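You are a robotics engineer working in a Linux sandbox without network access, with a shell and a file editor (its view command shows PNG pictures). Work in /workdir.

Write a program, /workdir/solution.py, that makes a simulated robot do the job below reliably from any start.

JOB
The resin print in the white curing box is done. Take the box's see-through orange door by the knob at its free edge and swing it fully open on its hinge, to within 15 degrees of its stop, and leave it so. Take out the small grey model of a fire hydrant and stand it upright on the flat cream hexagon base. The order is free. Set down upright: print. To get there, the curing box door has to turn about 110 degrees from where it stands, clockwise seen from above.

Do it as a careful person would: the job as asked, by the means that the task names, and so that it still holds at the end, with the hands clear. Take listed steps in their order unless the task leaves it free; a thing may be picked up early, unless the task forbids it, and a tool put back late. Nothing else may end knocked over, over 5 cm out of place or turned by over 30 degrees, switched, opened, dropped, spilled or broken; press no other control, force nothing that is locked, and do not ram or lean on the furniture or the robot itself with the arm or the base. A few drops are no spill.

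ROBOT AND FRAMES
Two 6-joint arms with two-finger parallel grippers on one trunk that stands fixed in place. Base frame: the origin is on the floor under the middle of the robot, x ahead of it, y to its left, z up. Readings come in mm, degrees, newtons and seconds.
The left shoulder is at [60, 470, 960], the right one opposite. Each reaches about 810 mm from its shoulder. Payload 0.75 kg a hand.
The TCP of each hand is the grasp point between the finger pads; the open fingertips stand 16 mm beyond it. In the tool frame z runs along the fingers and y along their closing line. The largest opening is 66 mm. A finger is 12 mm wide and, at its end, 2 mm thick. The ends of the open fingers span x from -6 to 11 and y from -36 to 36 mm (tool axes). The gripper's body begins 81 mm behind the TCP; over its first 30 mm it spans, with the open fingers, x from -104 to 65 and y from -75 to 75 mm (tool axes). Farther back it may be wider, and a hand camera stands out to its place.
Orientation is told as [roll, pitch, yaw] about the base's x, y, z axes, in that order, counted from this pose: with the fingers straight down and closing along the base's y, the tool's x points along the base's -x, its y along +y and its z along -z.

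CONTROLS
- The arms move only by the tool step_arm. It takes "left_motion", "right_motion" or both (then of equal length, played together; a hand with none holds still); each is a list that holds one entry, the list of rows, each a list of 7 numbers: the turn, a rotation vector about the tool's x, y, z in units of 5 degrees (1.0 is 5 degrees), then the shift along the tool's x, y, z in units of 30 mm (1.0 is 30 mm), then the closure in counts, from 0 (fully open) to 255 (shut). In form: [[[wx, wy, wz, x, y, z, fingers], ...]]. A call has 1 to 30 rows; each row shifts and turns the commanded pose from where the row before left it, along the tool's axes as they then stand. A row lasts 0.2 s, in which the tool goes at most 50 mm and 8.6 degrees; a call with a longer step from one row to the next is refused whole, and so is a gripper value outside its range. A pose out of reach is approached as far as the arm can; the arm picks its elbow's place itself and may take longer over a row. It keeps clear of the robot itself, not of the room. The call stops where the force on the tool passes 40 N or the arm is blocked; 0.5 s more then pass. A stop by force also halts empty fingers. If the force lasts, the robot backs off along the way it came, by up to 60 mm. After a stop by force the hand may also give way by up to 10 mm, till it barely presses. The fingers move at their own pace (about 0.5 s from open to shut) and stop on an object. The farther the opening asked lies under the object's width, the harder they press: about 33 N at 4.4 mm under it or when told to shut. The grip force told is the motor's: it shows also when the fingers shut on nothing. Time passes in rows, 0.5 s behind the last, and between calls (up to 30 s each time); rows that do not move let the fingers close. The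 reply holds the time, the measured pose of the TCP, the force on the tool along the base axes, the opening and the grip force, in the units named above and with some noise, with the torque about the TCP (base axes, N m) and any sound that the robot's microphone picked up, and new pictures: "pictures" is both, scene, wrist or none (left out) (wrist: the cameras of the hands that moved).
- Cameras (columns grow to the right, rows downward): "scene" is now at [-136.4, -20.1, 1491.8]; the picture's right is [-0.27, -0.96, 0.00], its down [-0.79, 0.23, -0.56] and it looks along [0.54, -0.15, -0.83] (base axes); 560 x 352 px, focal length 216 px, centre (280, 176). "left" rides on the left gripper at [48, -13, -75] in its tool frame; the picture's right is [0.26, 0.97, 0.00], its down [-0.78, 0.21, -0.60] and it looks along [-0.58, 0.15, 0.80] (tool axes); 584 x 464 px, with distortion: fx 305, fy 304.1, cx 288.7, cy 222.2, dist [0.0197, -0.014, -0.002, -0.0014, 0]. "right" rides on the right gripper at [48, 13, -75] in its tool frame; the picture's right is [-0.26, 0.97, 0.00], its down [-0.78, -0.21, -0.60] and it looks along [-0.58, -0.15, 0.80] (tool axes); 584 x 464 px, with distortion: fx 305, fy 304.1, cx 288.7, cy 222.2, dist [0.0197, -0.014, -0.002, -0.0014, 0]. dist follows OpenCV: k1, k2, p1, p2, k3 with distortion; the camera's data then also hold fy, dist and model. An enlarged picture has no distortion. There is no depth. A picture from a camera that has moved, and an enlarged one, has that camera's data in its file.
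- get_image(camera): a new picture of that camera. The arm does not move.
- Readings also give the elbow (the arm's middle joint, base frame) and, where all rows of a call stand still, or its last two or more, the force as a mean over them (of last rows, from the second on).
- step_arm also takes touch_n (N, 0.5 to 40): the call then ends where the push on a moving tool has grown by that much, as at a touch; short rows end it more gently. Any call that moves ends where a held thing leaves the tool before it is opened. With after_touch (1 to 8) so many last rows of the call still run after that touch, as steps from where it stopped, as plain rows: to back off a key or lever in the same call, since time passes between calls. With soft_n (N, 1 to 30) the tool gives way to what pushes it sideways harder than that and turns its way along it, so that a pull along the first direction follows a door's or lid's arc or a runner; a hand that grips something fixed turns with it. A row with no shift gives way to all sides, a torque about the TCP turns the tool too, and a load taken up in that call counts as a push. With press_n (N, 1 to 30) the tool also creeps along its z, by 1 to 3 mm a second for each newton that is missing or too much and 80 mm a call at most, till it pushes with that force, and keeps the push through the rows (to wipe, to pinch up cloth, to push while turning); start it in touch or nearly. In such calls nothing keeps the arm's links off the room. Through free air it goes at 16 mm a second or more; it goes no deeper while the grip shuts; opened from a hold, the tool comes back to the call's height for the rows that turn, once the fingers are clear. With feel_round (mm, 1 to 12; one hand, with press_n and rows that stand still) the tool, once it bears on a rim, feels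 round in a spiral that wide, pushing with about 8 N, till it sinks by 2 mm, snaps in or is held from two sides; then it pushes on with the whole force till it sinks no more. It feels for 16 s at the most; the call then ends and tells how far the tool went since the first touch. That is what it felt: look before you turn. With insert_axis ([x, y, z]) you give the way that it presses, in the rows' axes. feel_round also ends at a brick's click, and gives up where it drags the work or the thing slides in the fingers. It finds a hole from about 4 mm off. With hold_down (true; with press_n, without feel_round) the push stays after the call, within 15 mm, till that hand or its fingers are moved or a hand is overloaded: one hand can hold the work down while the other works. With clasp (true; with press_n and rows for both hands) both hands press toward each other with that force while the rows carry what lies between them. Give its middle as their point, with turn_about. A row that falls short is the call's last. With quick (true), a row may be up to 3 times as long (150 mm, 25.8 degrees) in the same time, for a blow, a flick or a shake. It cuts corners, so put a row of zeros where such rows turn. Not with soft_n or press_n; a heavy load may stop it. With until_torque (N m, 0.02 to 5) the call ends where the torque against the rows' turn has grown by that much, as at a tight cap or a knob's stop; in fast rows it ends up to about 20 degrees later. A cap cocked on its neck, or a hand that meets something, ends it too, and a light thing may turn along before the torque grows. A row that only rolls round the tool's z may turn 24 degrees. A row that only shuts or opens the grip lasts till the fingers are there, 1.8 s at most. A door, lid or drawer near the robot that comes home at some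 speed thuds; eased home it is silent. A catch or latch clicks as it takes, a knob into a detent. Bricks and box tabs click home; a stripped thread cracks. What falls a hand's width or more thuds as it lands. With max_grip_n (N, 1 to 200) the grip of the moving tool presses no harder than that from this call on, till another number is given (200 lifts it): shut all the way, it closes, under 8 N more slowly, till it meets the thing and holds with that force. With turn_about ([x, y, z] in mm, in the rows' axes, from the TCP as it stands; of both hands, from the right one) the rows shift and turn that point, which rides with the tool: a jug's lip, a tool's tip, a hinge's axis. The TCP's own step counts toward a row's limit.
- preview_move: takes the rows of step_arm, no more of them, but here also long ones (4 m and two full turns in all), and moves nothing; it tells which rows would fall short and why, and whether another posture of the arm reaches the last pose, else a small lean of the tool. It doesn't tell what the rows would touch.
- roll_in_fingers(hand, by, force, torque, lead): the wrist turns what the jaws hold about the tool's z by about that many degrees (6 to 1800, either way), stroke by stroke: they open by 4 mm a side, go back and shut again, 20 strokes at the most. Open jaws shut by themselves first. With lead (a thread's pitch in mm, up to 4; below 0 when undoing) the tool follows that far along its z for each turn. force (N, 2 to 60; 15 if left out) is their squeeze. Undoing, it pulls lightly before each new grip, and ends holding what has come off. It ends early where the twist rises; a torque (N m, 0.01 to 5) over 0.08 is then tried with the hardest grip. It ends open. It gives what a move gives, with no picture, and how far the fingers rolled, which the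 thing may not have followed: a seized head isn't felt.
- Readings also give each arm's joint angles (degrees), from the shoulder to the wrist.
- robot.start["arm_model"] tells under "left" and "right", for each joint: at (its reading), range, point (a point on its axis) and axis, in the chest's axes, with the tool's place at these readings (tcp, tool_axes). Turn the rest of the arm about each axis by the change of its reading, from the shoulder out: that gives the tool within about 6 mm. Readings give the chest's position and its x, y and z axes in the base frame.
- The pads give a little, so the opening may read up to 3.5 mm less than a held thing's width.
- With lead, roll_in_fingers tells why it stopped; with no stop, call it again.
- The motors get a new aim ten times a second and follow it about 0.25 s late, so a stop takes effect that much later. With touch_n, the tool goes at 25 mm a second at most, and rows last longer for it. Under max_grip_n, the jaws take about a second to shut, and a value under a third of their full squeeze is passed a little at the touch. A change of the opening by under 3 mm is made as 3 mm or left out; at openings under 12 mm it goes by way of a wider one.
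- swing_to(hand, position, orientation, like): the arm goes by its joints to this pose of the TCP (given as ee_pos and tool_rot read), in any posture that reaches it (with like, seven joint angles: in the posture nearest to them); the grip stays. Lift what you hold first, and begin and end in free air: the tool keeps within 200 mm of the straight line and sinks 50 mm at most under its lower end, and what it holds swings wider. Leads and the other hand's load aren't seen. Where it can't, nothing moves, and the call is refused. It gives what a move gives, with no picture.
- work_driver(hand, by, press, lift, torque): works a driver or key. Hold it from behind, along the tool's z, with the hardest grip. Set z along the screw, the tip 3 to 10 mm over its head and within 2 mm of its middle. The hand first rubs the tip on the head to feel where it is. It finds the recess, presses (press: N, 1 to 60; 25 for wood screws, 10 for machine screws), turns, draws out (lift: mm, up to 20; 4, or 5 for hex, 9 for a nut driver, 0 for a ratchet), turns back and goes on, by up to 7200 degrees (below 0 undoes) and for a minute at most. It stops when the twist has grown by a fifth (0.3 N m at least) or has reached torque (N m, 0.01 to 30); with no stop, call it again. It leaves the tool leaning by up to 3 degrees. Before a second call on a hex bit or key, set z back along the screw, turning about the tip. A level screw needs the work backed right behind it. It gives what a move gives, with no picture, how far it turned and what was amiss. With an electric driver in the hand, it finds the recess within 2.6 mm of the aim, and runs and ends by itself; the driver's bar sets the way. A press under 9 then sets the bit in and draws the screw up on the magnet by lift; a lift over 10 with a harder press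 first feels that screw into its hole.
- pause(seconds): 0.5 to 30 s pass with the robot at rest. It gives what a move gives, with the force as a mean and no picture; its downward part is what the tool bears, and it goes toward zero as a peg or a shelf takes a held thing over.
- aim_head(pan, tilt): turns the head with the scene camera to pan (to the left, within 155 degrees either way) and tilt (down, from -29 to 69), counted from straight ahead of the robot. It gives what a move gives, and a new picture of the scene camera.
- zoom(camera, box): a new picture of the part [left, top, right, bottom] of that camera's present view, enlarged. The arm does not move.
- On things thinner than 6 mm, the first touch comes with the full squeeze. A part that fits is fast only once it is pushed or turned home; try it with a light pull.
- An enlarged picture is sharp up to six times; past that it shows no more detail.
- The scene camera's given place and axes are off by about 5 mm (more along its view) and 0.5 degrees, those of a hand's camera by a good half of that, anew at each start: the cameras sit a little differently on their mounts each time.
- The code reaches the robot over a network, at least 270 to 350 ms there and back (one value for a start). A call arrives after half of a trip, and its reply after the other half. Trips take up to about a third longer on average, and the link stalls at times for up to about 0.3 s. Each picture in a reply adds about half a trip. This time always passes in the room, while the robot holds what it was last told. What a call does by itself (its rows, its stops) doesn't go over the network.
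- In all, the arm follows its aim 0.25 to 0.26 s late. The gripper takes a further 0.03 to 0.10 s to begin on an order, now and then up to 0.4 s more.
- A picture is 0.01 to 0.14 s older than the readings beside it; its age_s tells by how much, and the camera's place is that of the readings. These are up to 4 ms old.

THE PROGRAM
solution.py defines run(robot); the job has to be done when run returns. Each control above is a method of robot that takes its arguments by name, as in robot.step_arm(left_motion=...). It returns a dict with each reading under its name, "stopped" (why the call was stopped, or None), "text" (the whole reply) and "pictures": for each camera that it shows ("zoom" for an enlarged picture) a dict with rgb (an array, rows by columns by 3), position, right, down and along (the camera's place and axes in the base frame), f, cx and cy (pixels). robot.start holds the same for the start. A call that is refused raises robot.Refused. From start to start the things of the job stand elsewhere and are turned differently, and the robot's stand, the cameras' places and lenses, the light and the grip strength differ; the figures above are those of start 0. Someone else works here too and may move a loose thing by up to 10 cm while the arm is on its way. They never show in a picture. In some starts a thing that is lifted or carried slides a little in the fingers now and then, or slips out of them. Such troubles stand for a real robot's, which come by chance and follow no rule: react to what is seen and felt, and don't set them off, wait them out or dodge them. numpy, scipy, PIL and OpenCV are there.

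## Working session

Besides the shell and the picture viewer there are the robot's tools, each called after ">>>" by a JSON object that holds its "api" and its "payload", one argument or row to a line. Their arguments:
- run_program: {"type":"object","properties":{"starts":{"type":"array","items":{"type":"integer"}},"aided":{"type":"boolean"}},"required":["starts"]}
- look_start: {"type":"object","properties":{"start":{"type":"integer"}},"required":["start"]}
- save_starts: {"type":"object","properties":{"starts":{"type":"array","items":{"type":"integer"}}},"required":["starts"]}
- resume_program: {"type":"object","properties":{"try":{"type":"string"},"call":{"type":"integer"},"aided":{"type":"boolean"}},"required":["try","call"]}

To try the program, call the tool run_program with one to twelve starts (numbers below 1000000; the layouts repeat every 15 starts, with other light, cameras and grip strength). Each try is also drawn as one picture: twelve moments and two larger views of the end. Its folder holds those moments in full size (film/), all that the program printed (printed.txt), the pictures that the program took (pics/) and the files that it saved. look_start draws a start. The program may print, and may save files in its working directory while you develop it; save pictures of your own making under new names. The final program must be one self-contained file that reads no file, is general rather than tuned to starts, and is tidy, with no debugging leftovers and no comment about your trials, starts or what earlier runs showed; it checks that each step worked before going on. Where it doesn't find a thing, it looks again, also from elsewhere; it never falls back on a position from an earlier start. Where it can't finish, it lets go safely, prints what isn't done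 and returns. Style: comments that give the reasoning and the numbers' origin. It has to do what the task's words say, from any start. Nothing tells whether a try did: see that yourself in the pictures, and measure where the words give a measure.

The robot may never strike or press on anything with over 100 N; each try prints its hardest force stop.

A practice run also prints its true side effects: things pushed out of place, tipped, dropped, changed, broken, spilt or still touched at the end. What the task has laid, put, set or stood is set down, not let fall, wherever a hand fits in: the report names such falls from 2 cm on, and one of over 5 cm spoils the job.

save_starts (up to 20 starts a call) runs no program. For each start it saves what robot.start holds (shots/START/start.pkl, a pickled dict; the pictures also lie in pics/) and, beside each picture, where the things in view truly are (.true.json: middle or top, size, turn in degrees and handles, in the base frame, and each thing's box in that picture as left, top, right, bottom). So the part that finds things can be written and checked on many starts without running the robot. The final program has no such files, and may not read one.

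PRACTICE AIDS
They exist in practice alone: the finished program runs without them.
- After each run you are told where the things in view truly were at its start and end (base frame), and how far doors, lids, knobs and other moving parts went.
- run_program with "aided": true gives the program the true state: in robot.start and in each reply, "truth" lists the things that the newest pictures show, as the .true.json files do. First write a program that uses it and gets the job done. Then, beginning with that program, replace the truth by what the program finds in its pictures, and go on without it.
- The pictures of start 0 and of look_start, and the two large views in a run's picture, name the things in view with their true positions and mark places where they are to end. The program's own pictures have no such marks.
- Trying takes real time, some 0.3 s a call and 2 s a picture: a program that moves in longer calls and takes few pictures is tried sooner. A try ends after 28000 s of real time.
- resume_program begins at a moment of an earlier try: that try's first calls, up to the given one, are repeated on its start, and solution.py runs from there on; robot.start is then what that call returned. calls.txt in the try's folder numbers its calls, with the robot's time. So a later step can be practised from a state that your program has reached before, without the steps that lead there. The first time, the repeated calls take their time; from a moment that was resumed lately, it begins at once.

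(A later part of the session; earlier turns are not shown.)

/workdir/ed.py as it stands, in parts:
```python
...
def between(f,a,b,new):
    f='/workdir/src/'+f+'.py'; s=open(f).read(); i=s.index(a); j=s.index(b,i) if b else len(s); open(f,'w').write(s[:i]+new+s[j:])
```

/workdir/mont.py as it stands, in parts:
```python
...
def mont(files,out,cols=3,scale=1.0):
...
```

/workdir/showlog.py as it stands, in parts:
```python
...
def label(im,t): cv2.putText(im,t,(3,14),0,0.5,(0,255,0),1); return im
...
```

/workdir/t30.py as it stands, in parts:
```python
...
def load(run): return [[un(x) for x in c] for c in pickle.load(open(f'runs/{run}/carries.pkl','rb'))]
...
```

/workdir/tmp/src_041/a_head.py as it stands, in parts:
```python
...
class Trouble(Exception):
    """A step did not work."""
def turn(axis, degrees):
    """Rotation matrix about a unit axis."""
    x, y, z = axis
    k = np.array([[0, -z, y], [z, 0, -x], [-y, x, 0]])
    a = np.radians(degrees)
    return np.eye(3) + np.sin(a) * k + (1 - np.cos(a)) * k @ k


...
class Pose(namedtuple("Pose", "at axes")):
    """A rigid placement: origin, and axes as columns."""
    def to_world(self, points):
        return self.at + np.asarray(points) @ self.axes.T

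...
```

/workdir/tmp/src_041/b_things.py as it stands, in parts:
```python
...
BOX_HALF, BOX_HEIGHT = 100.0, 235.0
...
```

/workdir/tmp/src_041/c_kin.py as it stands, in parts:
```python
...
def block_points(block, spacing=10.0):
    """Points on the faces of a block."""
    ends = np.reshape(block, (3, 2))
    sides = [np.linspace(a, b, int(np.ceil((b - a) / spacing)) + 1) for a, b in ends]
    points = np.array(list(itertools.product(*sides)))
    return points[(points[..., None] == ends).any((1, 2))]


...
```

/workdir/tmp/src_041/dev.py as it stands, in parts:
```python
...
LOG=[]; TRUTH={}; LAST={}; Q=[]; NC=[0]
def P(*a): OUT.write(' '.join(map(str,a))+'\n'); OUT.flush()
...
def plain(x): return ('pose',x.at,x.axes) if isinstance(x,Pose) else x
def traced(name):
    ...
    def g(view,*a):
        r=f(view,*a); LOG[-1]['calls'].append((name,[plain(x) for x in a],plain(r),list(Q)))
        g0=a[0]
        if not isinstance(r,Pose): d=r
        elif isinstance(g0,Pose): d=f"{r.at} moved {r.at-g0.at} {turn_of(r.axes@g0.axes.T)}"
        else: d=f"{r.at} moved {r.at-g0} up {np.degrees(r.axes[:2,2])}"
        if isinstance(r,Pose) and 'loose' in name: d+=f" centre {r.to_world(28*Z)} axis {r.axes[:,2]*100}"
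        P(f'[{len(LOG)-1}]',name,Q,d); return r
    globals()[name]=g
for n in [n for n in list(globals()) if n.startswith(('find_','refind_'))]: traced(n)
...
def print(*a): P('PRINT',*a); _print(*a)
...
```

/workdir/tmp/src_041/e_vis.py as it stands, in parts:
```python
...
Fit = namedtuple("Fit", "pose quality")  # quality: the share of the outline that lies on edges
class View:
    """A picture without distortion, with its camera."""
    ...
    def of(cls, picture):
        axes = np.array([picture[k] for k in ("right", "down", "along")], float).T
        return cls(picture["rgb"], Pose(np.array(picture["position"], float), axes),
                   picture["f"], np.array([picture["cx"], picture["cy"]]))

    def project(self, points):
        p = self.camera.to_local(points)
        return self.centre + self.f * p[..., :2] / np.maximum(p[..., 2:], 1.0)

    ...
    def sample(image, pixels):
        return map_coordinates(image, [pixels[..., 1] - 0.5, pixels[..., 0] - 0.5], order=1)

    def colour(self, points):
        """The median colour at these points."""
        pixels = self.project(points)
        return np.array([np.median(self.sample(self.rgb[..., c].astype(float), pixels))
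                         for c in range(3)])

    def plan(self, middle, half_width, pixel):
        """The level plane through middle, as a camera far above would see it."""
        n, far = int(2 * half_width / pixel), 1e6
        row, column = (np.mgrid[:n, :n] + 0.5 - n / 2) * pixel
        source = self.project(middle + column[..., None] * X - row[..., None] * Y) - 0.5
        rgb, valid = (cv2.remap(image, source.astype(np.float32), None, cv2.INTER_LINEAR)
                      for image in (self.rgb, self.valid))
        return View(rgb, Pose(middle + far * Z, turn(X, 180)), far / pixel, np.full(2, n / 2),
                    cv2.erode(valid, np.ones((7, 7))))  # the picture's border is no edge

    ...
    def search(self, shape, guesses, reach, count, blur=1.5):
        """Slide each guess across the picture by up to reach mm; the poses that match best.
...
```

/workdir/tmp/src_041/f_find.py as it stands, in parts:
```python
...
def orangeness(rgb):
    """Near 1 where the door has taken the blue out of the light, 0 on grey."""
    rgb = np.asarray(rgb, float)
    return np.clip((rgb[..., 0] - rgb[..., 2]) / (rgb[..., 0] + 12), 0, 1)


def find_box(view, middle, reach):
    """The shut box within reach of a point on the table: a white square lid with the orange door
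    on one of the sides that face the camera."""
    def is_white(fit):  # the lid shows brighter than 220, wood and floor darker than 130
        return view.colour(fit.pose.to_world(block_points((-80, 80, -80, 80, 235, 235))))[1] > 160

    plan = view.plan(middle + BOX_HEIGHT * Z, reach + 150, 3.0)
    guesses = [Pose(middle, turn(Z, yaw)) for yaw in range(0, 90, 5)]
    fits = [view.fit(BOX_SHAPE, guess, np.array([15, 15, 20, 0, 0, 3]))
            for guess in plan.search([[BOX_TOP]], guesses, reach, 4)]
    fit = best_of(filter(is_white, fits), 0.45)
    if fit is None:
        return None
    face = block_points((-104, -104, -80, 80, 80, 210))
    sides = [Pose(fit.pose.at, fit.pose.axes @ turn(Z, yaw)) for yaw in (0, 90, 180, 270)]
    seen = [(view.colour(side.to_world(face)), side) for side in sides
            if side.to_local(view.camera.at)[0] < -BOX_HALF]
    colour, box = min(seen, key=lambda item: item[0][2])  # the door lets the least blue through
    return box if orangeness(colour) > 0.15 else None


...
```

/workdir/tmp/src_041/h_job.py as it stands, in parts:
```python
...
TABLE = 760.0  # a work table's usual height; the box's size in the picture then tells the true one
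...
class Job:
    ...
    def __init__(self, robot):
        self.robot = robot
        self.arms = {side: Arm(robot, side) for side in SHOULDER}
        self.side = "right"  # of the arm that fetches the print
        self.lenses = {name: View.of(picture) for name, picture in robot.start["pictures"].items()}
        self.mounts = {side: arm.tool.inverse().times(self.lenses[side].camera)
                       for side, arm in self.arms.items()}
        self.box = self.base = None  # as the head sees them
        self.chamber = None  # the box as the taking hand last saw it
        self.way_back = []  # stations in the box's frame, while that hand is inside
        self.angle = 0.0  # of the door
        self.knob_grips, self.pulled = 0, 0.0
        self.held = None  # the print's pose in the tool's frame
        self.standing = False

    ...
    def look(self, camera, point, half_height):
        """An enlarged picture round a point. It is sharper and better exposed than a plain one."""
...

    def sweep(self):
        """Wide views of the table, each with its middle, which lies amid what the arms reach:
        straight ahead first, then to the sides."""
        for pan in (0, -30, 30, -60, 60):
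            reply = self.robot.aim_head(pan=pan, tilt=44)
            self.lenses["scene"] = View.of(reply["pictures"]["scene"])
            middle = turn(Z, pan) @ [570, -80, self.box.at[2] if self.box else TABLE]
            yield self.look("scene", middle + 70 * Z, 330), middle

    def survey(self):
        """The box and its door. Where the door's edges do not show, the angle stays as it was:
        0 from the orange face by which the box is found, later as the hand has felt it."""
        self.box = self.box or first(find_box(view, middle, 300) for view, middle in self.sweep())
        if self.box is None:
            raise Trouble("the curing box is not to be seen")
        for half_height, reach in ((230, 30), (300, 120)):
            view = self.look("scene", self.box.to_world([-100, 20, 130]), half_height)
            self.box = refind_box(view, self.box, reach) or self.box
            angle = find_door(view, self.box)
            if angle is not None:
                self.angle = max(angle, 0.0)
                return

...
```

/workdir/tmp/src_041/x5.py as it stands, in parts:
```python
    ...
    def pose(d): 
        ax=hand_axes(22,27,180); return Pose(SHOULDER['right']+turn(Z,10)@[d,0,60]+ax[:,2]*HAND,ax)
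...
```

View /workdir/tmp/m.png

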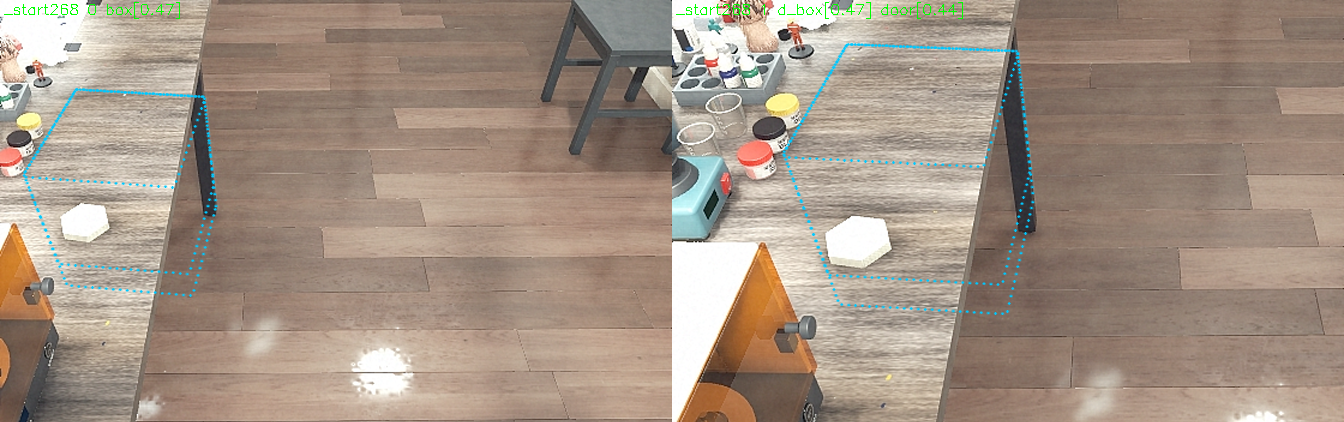

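```bash
cd /workdir && cat > t40.py <<'E'
from lib import *
from multiprocessing import Pool
def one(run):
    out=[]
    try: L=load(run)
    except Exception: return out
    for i,e in enumerate(L[:6]):
        for name,a,r,q in e['calls']:
            if name=='find_box':
                v=View.of(e['pic']); s=f"{run} {i} q{q[:1]}"
                if isinstance(r,tuple):
                    b=Pose(*r[1:]); px=v.project(b.to_world(block_points((-80,80,-80,80,235,235))))
                    g=v.sample(v.rgb[...,1].astype(float),px); c=v.colour(b.to_world(block_points((-104,-104,-80,80,80,210))))
                    s+=f" at {np.round(b.at)} lid {np.round(np.percentile(g,[10,50,90]))} door {np.round(c)} or {orangeness(c):.2f}"
                    nx=[c for c in L[i+1]['calls']]; s+=f" next {[c[3][:1] for c in nx]}"
                out.append(s)
    return out
runs=[os.path.basename(os.path.dirname(p)) for p in sorted(glob.glob('runs/0[2-4]*/log.pkl'))]
seen={}
for r in runs: seen[r.split('_')[1]]=r
if __name__=='__main__':
    for o in Pool(2).map(one,list(seen.values())):
        for s in o: print(s)
E
python t40.py; for s in $(ls -d runs/0[2-4]*/dev.txt); do grep -h "refind_box" $s | sed 's/.*refind_box \[\([0-9.]*\).*/\1/'; done | sort -n | uniq -c | head -14 | tr '\n' ';'
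```

```text
022_start1 0 q[0.74] at [578.   7. 760.] lid [254. 255. 255.] door [70. 45. 36.] or 0.41 next [[0.78], [0.66]]
022_start2 0 q[0.84] at [566.   7. 764.] lid [230. 232. 233.] door [37. 23. 21.] or 0.33 next [[0.8], [0.51]]
022_start11 0 q[0.8] at [614. -43. 765.] lid [246. 253. 255.] door [64. 35. 22.] or 0.56 next [[0.79], [0.48]]
022_start7 0 q[0.67] at [603.  43. 757.] lid [239. 248. 249.] door [71. 41. 27.] or 0.53 next [[0.69], [0.55]]
023_start15 0 q[0.72] at [540.  59. 766.] lid [238. 246. 249.] door [61. 40. 31.] or 0.41 next [[0.67], [0.47]]
040_start16 0 q[0.78] at [577.  10. 761.] lid [230. 241. 242.] door [62. 36. 26.] or 0.49 next [[0.79], [0.77]]
023_start18 0 q[0.79] at [568.  12. 763.] lid [233. 246. 253.] door [65. 36. 28.] or 0.48 next [[0.77], [0.63]]
040_start19 0 q[0.69] at [502.  86. 776.] lid [235. 245. 252.] door [58. 37. 29.] or 0.42 next [[0.66], [0.42]]
023_start20 0 q[0.74] at [582.  14. 761.] lid [249. 254. 255.] door [81. 45. 32.] or 0.53 next [[0.78], [0.59]]
040_start21 0 q[0.81] at [ 557. -103.  763.] lid [231. 238. 239.] door [40. 25. 19.] or 0.41 next [[0.81], [0.49]]
023_start23 0 q[0.76] at [543.  52. 760.] lid [248. 254. 255.] door [83. 54. 31.] or 0.55 next [[0.77], [0.56]]
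023_start24 0 q[0.77] at [540.  52. 759.] lid [254. 255. 255.] door [67. 43. 34.] or 0.41 next [[0.8], [0.6]]
040_start25 0 q[0.72] at [523. 116. 781.] lid [248. 254. 255.] door [73. 41. 28.] or 0.53 next [[0.64], [0.43]]
039_start26 0 q[0.79] at [614. -49. 761.] lid [237. 247. 253.] door [59. 31. 18.] or 0.58 next [[0.82], [0.48]]
023_start27 0 q[0.74] at [567.  13. 775.] lid [209. 224. 225.] door [57. 30. 23.] or 0.50 next [[0.69], [0.49]]
023_start29 0 q[0.73] at [550.  41. 758.] lid [252. 255. 255.] door [62. 39. 31.] or 0.42 next [[0.73], [0.56]]
039_start43 0 q[]
039_start43 1 q[]
039_start43 2 q[0.61] at [300. 422. 760.] lid [244. 248. 255.] door [66. 53. 44.] or 0.28 next [[0.6], [0.64]]
037_start103 0 q[]
037_start103 1 q[]
037_start103 2 q[0.62] at [304. 422. 758.] lid [250. 254. 255.] door [69. 56. 49.] or 0.25 next [[0.64], [0.61]]
039_start37 0 q[0.78] at [620.  46. 767.] lid [248. 252. 254.] door [74. 41. 27.] or 0.55 next [[0.84], [0.58]]
032_start38 0 q[0.78] at [542.  47. 757.] lid [251. 254. 255.] door [80. 45. 33.] or 0.51 next [[0.79], [0.55]]
030_start39 0 q[0.65] at [547.  53. 758.] lid [254. 255. 255.] door [78. 43. 32.] or 0.51 next [[0.69], [0.58]]
035_start42 0 q[0.7] at [576.  16. 755.] lid [254. 255. 255.] door [70. 44. 34.] or 0.44 next [[0.72], [0.56]]
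035_start48 0 q[0.71] at [582.  24. 755.] lid [233. 244. 246.] door [67. 38. 28.] or 0.50 next [[0.71], [0.59]]
039_start1005 0 q[0.8] at [543.  48. 755.] lid [254. 255. 255.] door [74. 42. 31.] or 0.50 next [[0.81], [0.6]]
035_start1008 0 q[0.73] at [575.  13. 756.] lid [242. 250. 254.] door [69. 42. 27.] or 0.52 next [[0.73], [0.53]]
035_start1017 0 q[0.73] at [578.  13. 765.] lid [241. 253. 255.] door [68. 37. 24.] or 0.55 next [[0.73], [0.62]]
037_start148 0 q[]
037_start148 1 q[]
037_start148 2 q[0.55] at [296. 407. 767.] lid [235. 241. 244.] door [71. 55. 47.] or 0.29 next [[0.58], [0.57]]
037_start47 0 q[0.72] at [564.   7. 760.] lid [238. 245. 247.] door [54. 32. 21.] or 0.50 next [[0.73], [0.77]]
040_start14 0 q[0.8] at [546.  45. 772.] lid [254. 255. 255.] door [78. 47. 38.] or 0.44 next [[0.81], [0.57]]
040_start17 0 q[0.81] at [564.   1. 766.] lid [235. 244. 247.] door [63. 34. 19.] or 0.59 next [[0.81], [0.48]]
043_start268 0 q[0.47] at [574. 231. 748.] lid [139. 162. 188.] door [73. 60. 55.] or 0.20 next [[0.47], [0.44]]
043_start79 0 q[0.72] at [498.  91. 768.] lid [254. 255. 255.] door [79. 47. 33.] or 0.50 next [[0.75], [0.52]]
043_start82 0 q[0.74] at [603.  57. 776.] lid [246. 253. 255.] door [65. 38. 27.] or 0.49 next [[0.66], [0.5]]
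      1 0.46;      1 0.47;      3 0.49;      1 0.5;      1 0.51;      2 0.52;      2 0.53;      1 0.54;      1 0.58;      2 0.6;      1 0.61;      1 0.62;      1 0.63;      5 0.64;
```

```bash
cd /workdir && cat > /tmp/e.py <<'E'
import sys; sys.path.insert(0,'/workdir'); from ed import *
between('e_vis','    def colour(self','    def plan(self','''    def colour(self, points, percentile=50):
        """The colour at these points, as a rule the median."""
        pixels = self.project(points)
        return np.array([np.percentile(self.sample(self.rgb[..., c] * 1.0, pixels), percentile)
                         for c in range(3)])

''')
between('f_find','def find_box','    plan = view.plan','''def find_box(view, middle, reach):
    """The fit of the shut box within reach of a point on the table: a white square lid with the
    orange door on one of the sides that face the camera."""
    def is_white(fit):  # the lid is even to a tenth; wood may be as bright, but is streaked
        lid = fit.pose.to_world(block_points((-80, 80, -80, 80, BOX_HEIGHT, BOX_HEIGHT)))
        return view.colour(lid, 10)[1] > max(150, 0.85 * view.colour(lid, 90)[1])

''')
sub('f_find','return box if orangeness(colour) > 0.15 else None','return Fit(box, fit.quality) if orangeness(colour) > 0.15 else None')
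between('h_job','    def sweep(self)','        for half_height, reach in','''    def turn_head(self, pan):
        if pan != self.pan:
            reply = self.robot.aim_head(pan=pan, tilt=44)
            self.pan, self.lenses["scene"] = pan, View.of(reply["pictures"]["scene"])

    def sweep(self):
        """Wide views of the table, each with its middle, which lies amid what the arms reach:
        straight ahead first, then to the sides."""
        for pan in (0, -30, 30, -60, 60):
            self.turn_head(pan)
            middle = turn(Z, pan) @ [570, -80, self.box.at[2] if self.box else TABLE]
            yield self.look("scene", middle + 70 * Z, 330), middle

    def find_box(self):
        """The best sighting in the wide views; one that clutter could not give ends the search."""
        best = None
        for view, middle in self.sweep():
            fit = find_box(view, middle, 300)
            if fit and (best is None or fit.quality > best.quality):
                best, self.box, self.box_pan = fit, fit.pose, self.pan
                if fit.quality > 0.6:
                    return
        if self.box is None:
            raise Trouble("the curing box is not to be seen")

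    def survey(self):
        """The box and its door. Where the door's edges do not show, the angle stays as it was:
        0 from the orange face by which the box is found, later as the hand has felt it."""
        if self.angle < 5:
            self.find_box()
        self.turn_head(self.box_pan)
''')
sub('h_job','''        self.box = self.base = None  # as the head sees them
''','''        self.pan = self.box_pan = None  # of the head: now, and where it sees the box best
        self.box = self.base = None  # as the head sees them
''')
sub('dev','''        g0=a[0]
''','''        g0=a[0]; r0=r
        if isinstance(r,Fit): r=r.pose; LOG[-1]['calls'][-1]=(name,[plain(x) for x in a],plain(r),list(Q))
''')
sub('dev',"P(f'[{len(LOG)-1}]',name,Q,d); return r\n","P(f'[{len(LOG)-1}]',name,Q,d); return r0\n")
E
python /tmp/e.py; python - <<'E'
import sys; sys.path.insert(0,'/workdir')
from lib import *
L=load('043_start79'); print(L[10]['truth']['curing box door']); print(L[9]['now'])
E
cat > t41.py <<'E'
from lib import *
import json
from PIL import Image
def pic(run,n):
    j=json.load(open(f'runs/{run}/pics/{n:03d}_zoom.json')); j=j.get('camera',j); return j,np.array(Image.open(f'runs/{run}/pics/{n:03d}_zoom.png').convert('RGB'))
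ims=[]
for n in (41,54,60,67,77,83,89,99,111,121,132,142):
    j,rgb=pic('042_start79',n); ims.append(label(cv2.resize(rgb[:,:,::-1],(440,330)),str(n)))
print(j); mont(ims,'tmp/m.png',4,1)
E
python t41.py
```

```text
{'name': 'curing box door', 'centre': [281.0, 22.0, 906.0], 'handles': [[209.0, -4.0, 905.0]], 'moves': 'turns', 'axis': [0.0, 0.0, -1.0], 'pivot': [365.0, 82.0, 900.0], 'now': 99.3, 'shut_open': [0.0, 110.0]}
[{'name': 'curing box door', 'centre': [353.0, -21.0, 906.0], 'handles': [[324.0, -92.0, 905.0]], 'moves': 'turns', 'axis': [0.0, 0.0, -1.0], 'pivot': [366.0, 81.0, 900.0], 'now': 51.5, 'shut_open': [0.0, 110.0]}, {'name': 'bare hexagon base', 'centre': [669.0, -267.0, 767.0], 'size': [84.0, 73.0, 14.0], 'yaw': -21.0, 'tilt': 0, 'foot_top_z': [760.0, 774.0]}, {'name': 'curing box', 'centre': [509.0, 84.0, 877.0], 'size': [201.0, 200.0, 235.0], 'yaw': 45.0, 'tilt': 0, 'foot_top_z': [760.0, 995.0]}, {'name': 'rough round base', 'centre': [711.0, 10.0, 764.0], 'size': [51.0, 51.0, 9.0], 'yaw': 45.0, 'tilt': 0, 'foot_top_z': [760.0, 769.0]}]
{'position': [-122.3, 0.1, 1508.1], 'right': [0.0011, -1.0, 0.0], 'down': [-0.6941, -0.0008, -0.7199], 'along': [0.7199, 0.0008, -0.6941], 'f': 617.6, 'cx': 307.3, 'cy': 122.6, 'age_s': 0.092}
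```

View /workdir/tmp/m.png

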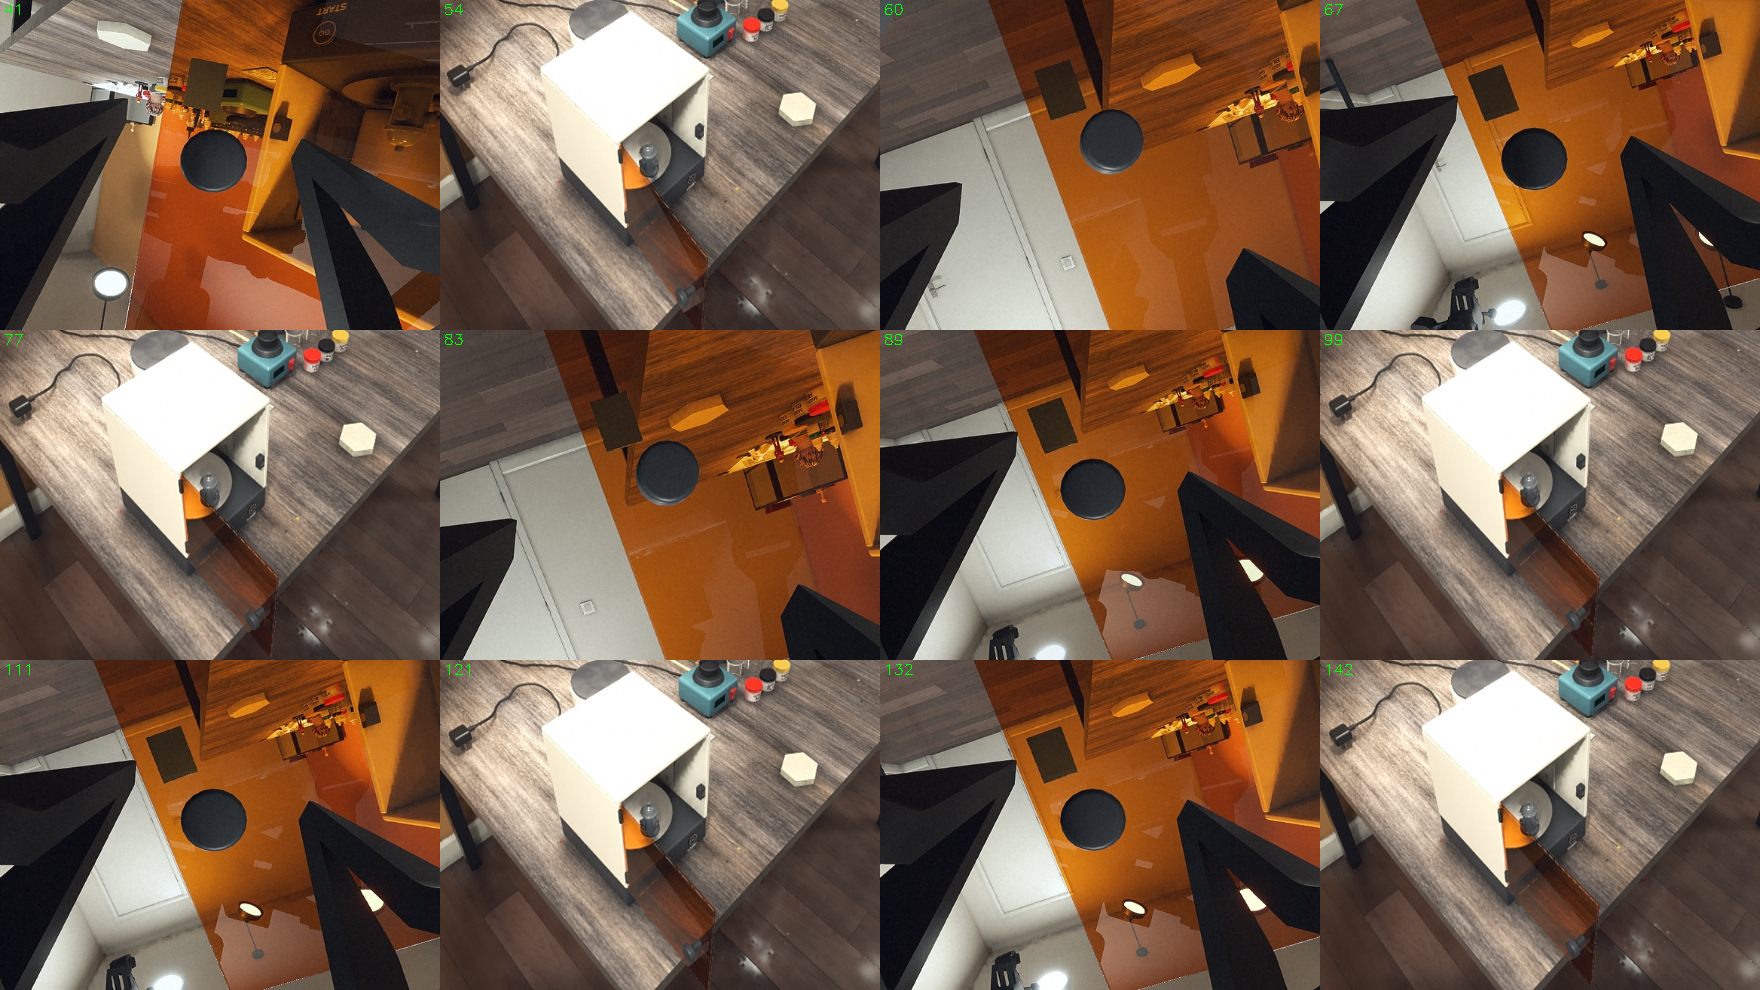

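```bash
cd /workdir && wc -l src/* && cat src/a_head* src/b_things*
```

```text
   73 src/a_head.py
   41 src/b_things.py
  182 src/c_kin.py
  325 src/d_plan.py
   80 src/dev.py
   26 src/dev2.py
  219 src/e_vis.py
  179 src/f_find.py
  170 src/g_arm.py
  479 src/h_job.py
   57 src/x1.py
   21 src/x2.py
   12 src/x3.py
   14 src/x4.py
   11 src/x5.py
   11 src/x6.py
    8 src/x7.py
    9 src/x8.py
    7 src/x9.py
 1924 total
"""Open the curing box by its knob and stand the hydrant print on the hexagon base.

The head camera finds the things and checks each result; it is good to about 1 cm. The hands lie
up to 2 cm from where they are read, so every grasp and the setting down are aimed by the hand's
own camera. All things are found by fitting the outline of their known shape to a picture.
Lengths are in mm, angles in degrees, forces in N.
"""
import contextlib
import itertools
from collections import namedtuple

import cv2
import numpy as np
from scipy.ndimage import map_coordinates
from scipy.spatial.transform import Rotation

X, Y, Z = np.eye(3)


class Trouble(Exception):
    """A step did not work."""


def turn(axis, degrees):
    """Rotation matrix about a unit axis."""
    x, y, z = axis
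    k = np.array([[0, -z, y], [z, 0, -x], [-y, x, 0]])
    a = np.radians(degrees)
    return np.eye(3) + np.sin(a) * k + (1 - np.cos(a)) * k @ k


def turn_by(vector):
    return Rotation.from_rotvec(vector, degrees=True).as_matrix()


def turn_of(matrix):
    return Rotation.from_matrix(matrix).as_rotvec(degrees=True)


def wrap(degrees):
    return (degrees + 180) % 360 - 180


def bearing(vector):
    return np.degrees(np.arctan2(vector[1], vector[0]))


def length(vector):
    return np.linalg.norm(vector, axis=-1)


class Pose(namedtuple("Pose", "at axes")):
    """A rigid placement: origin, and axes as columns."""

    def to_world(self, points):
        return self.at + np.asarray(points) @ self.axes.T

    def to_local(self, points):
        return (np.asarray(points) - self.at) @ self.axes

    def shifted(self, by):
        return Pose(self.at + by, self.axes)

    def backed(self, by):
        """Drawn back along its own z: for a tool, along the fingers."""
        return self.shifted(-by * self.axes[:, 2])

    def times(self, local):
        return Pose(self.to_world(local.at), self.axes @ local.axes)

    def inverse(self):
        return Pose(-self.at @ self.axes, self.axes.T)


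# ---------------------------------------------------------------------------------------------
# The things' shapes, measured in enlarged pictures.
# The box's frame stands on the table under its middle; x points in through the door, y to the
# hinge's side. The door's frame has the same axes when shut and stands on the hinge's line.
# ---------------------------------------------------------------------------------------------
BOX_HALF, BOX_HEIGHT = 100.0, 235.0
FLOOR, CEILING, PLATE = 57.0, 228.0, 63.0  # heights of the chamber's floor, roof and turntable
PLATE_RADIUS = 75.0
HINGE = np.array([-104.0, 99.0, 0.0])
KNOB = np.array([-22.0, -177.0, 145.0])  # middle of the knob's head, door frame
DOOR_STOP = 110.0  # from shut, as the job tells
# Blocks as (x from, x to, y from, y to, z from, z to).
BOX_BLOCKS = np.array([
    (-101, 100, -100, 100, 0, FLOOR), (-100, 100, -100, 100, CEILING, BOX_HEIGHT),
    (-98, 100, -99, -92, 0, BOX_HEIGHT), (-98, 100, 92, 99, 0, BOX_HEIGHT),
    (92, 100, -100, 100, 0, BOX_HEIGHT), (-72, 72, -60, 60, 0, PLATE),
    (-99, -84, -92, -79, 102, 130),  # the catch
    (-104, -100, -72, -48, 21, 45)])  # the start key
DOOR_BLOCKS = np.array([(-2, 2, -205, 0, FLOOR, BOX_HEIGHT), (-27, 0, -188, -166, 134, 156)])
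BASE_HEIGHT, BASE_RADIUS = 14.0, 42.0  # the hexagon; its frame stands on the table too
BASE_BLOCKS = np.array([(-21, 21, -36, 36, 0, BASE_HEIGHT), (-38, 38, -18, 18, 0, BASE_HEIGHT)])
# The print's frame stands in the middle of its foot. (radius, height) of foot, barrel, flange,
# dome and nut; three nozzles stand out to a radius of 22 at a height of 27.
PRINT_PROFILES = ([(18, 0), (18, 3.5)], [(12.2, 3.5), (12.2, 37)], [(15, 37), (15, 40)],
                  [(12, 40), (10.6, 46.5), (8, 50), (3, 52)], [(3, 52), (3, 57)])
# The pads take it by the side nozzles: the widest place, so it can slide 8 mm and still be held.
GRIP = Pose(26 * Z, np.eye(3))
PRINT_REACH = 32.0  # no part of it is farther from there
# On its side it rests on the foot's rim and a nozzle. Here the foot points along x.
LYING = Pose(17 * Z, turn(Y, -90) @ turn(Z, 180)).times(GRIP.inverse())


def stands(foot):
    """Nearer to upright than to lying."""
    return foot.axes[2, 2] > 0.7


def door_pose(box, angle):
    return box.times(Pose(HINGE, turn(Z, -angle)))
```

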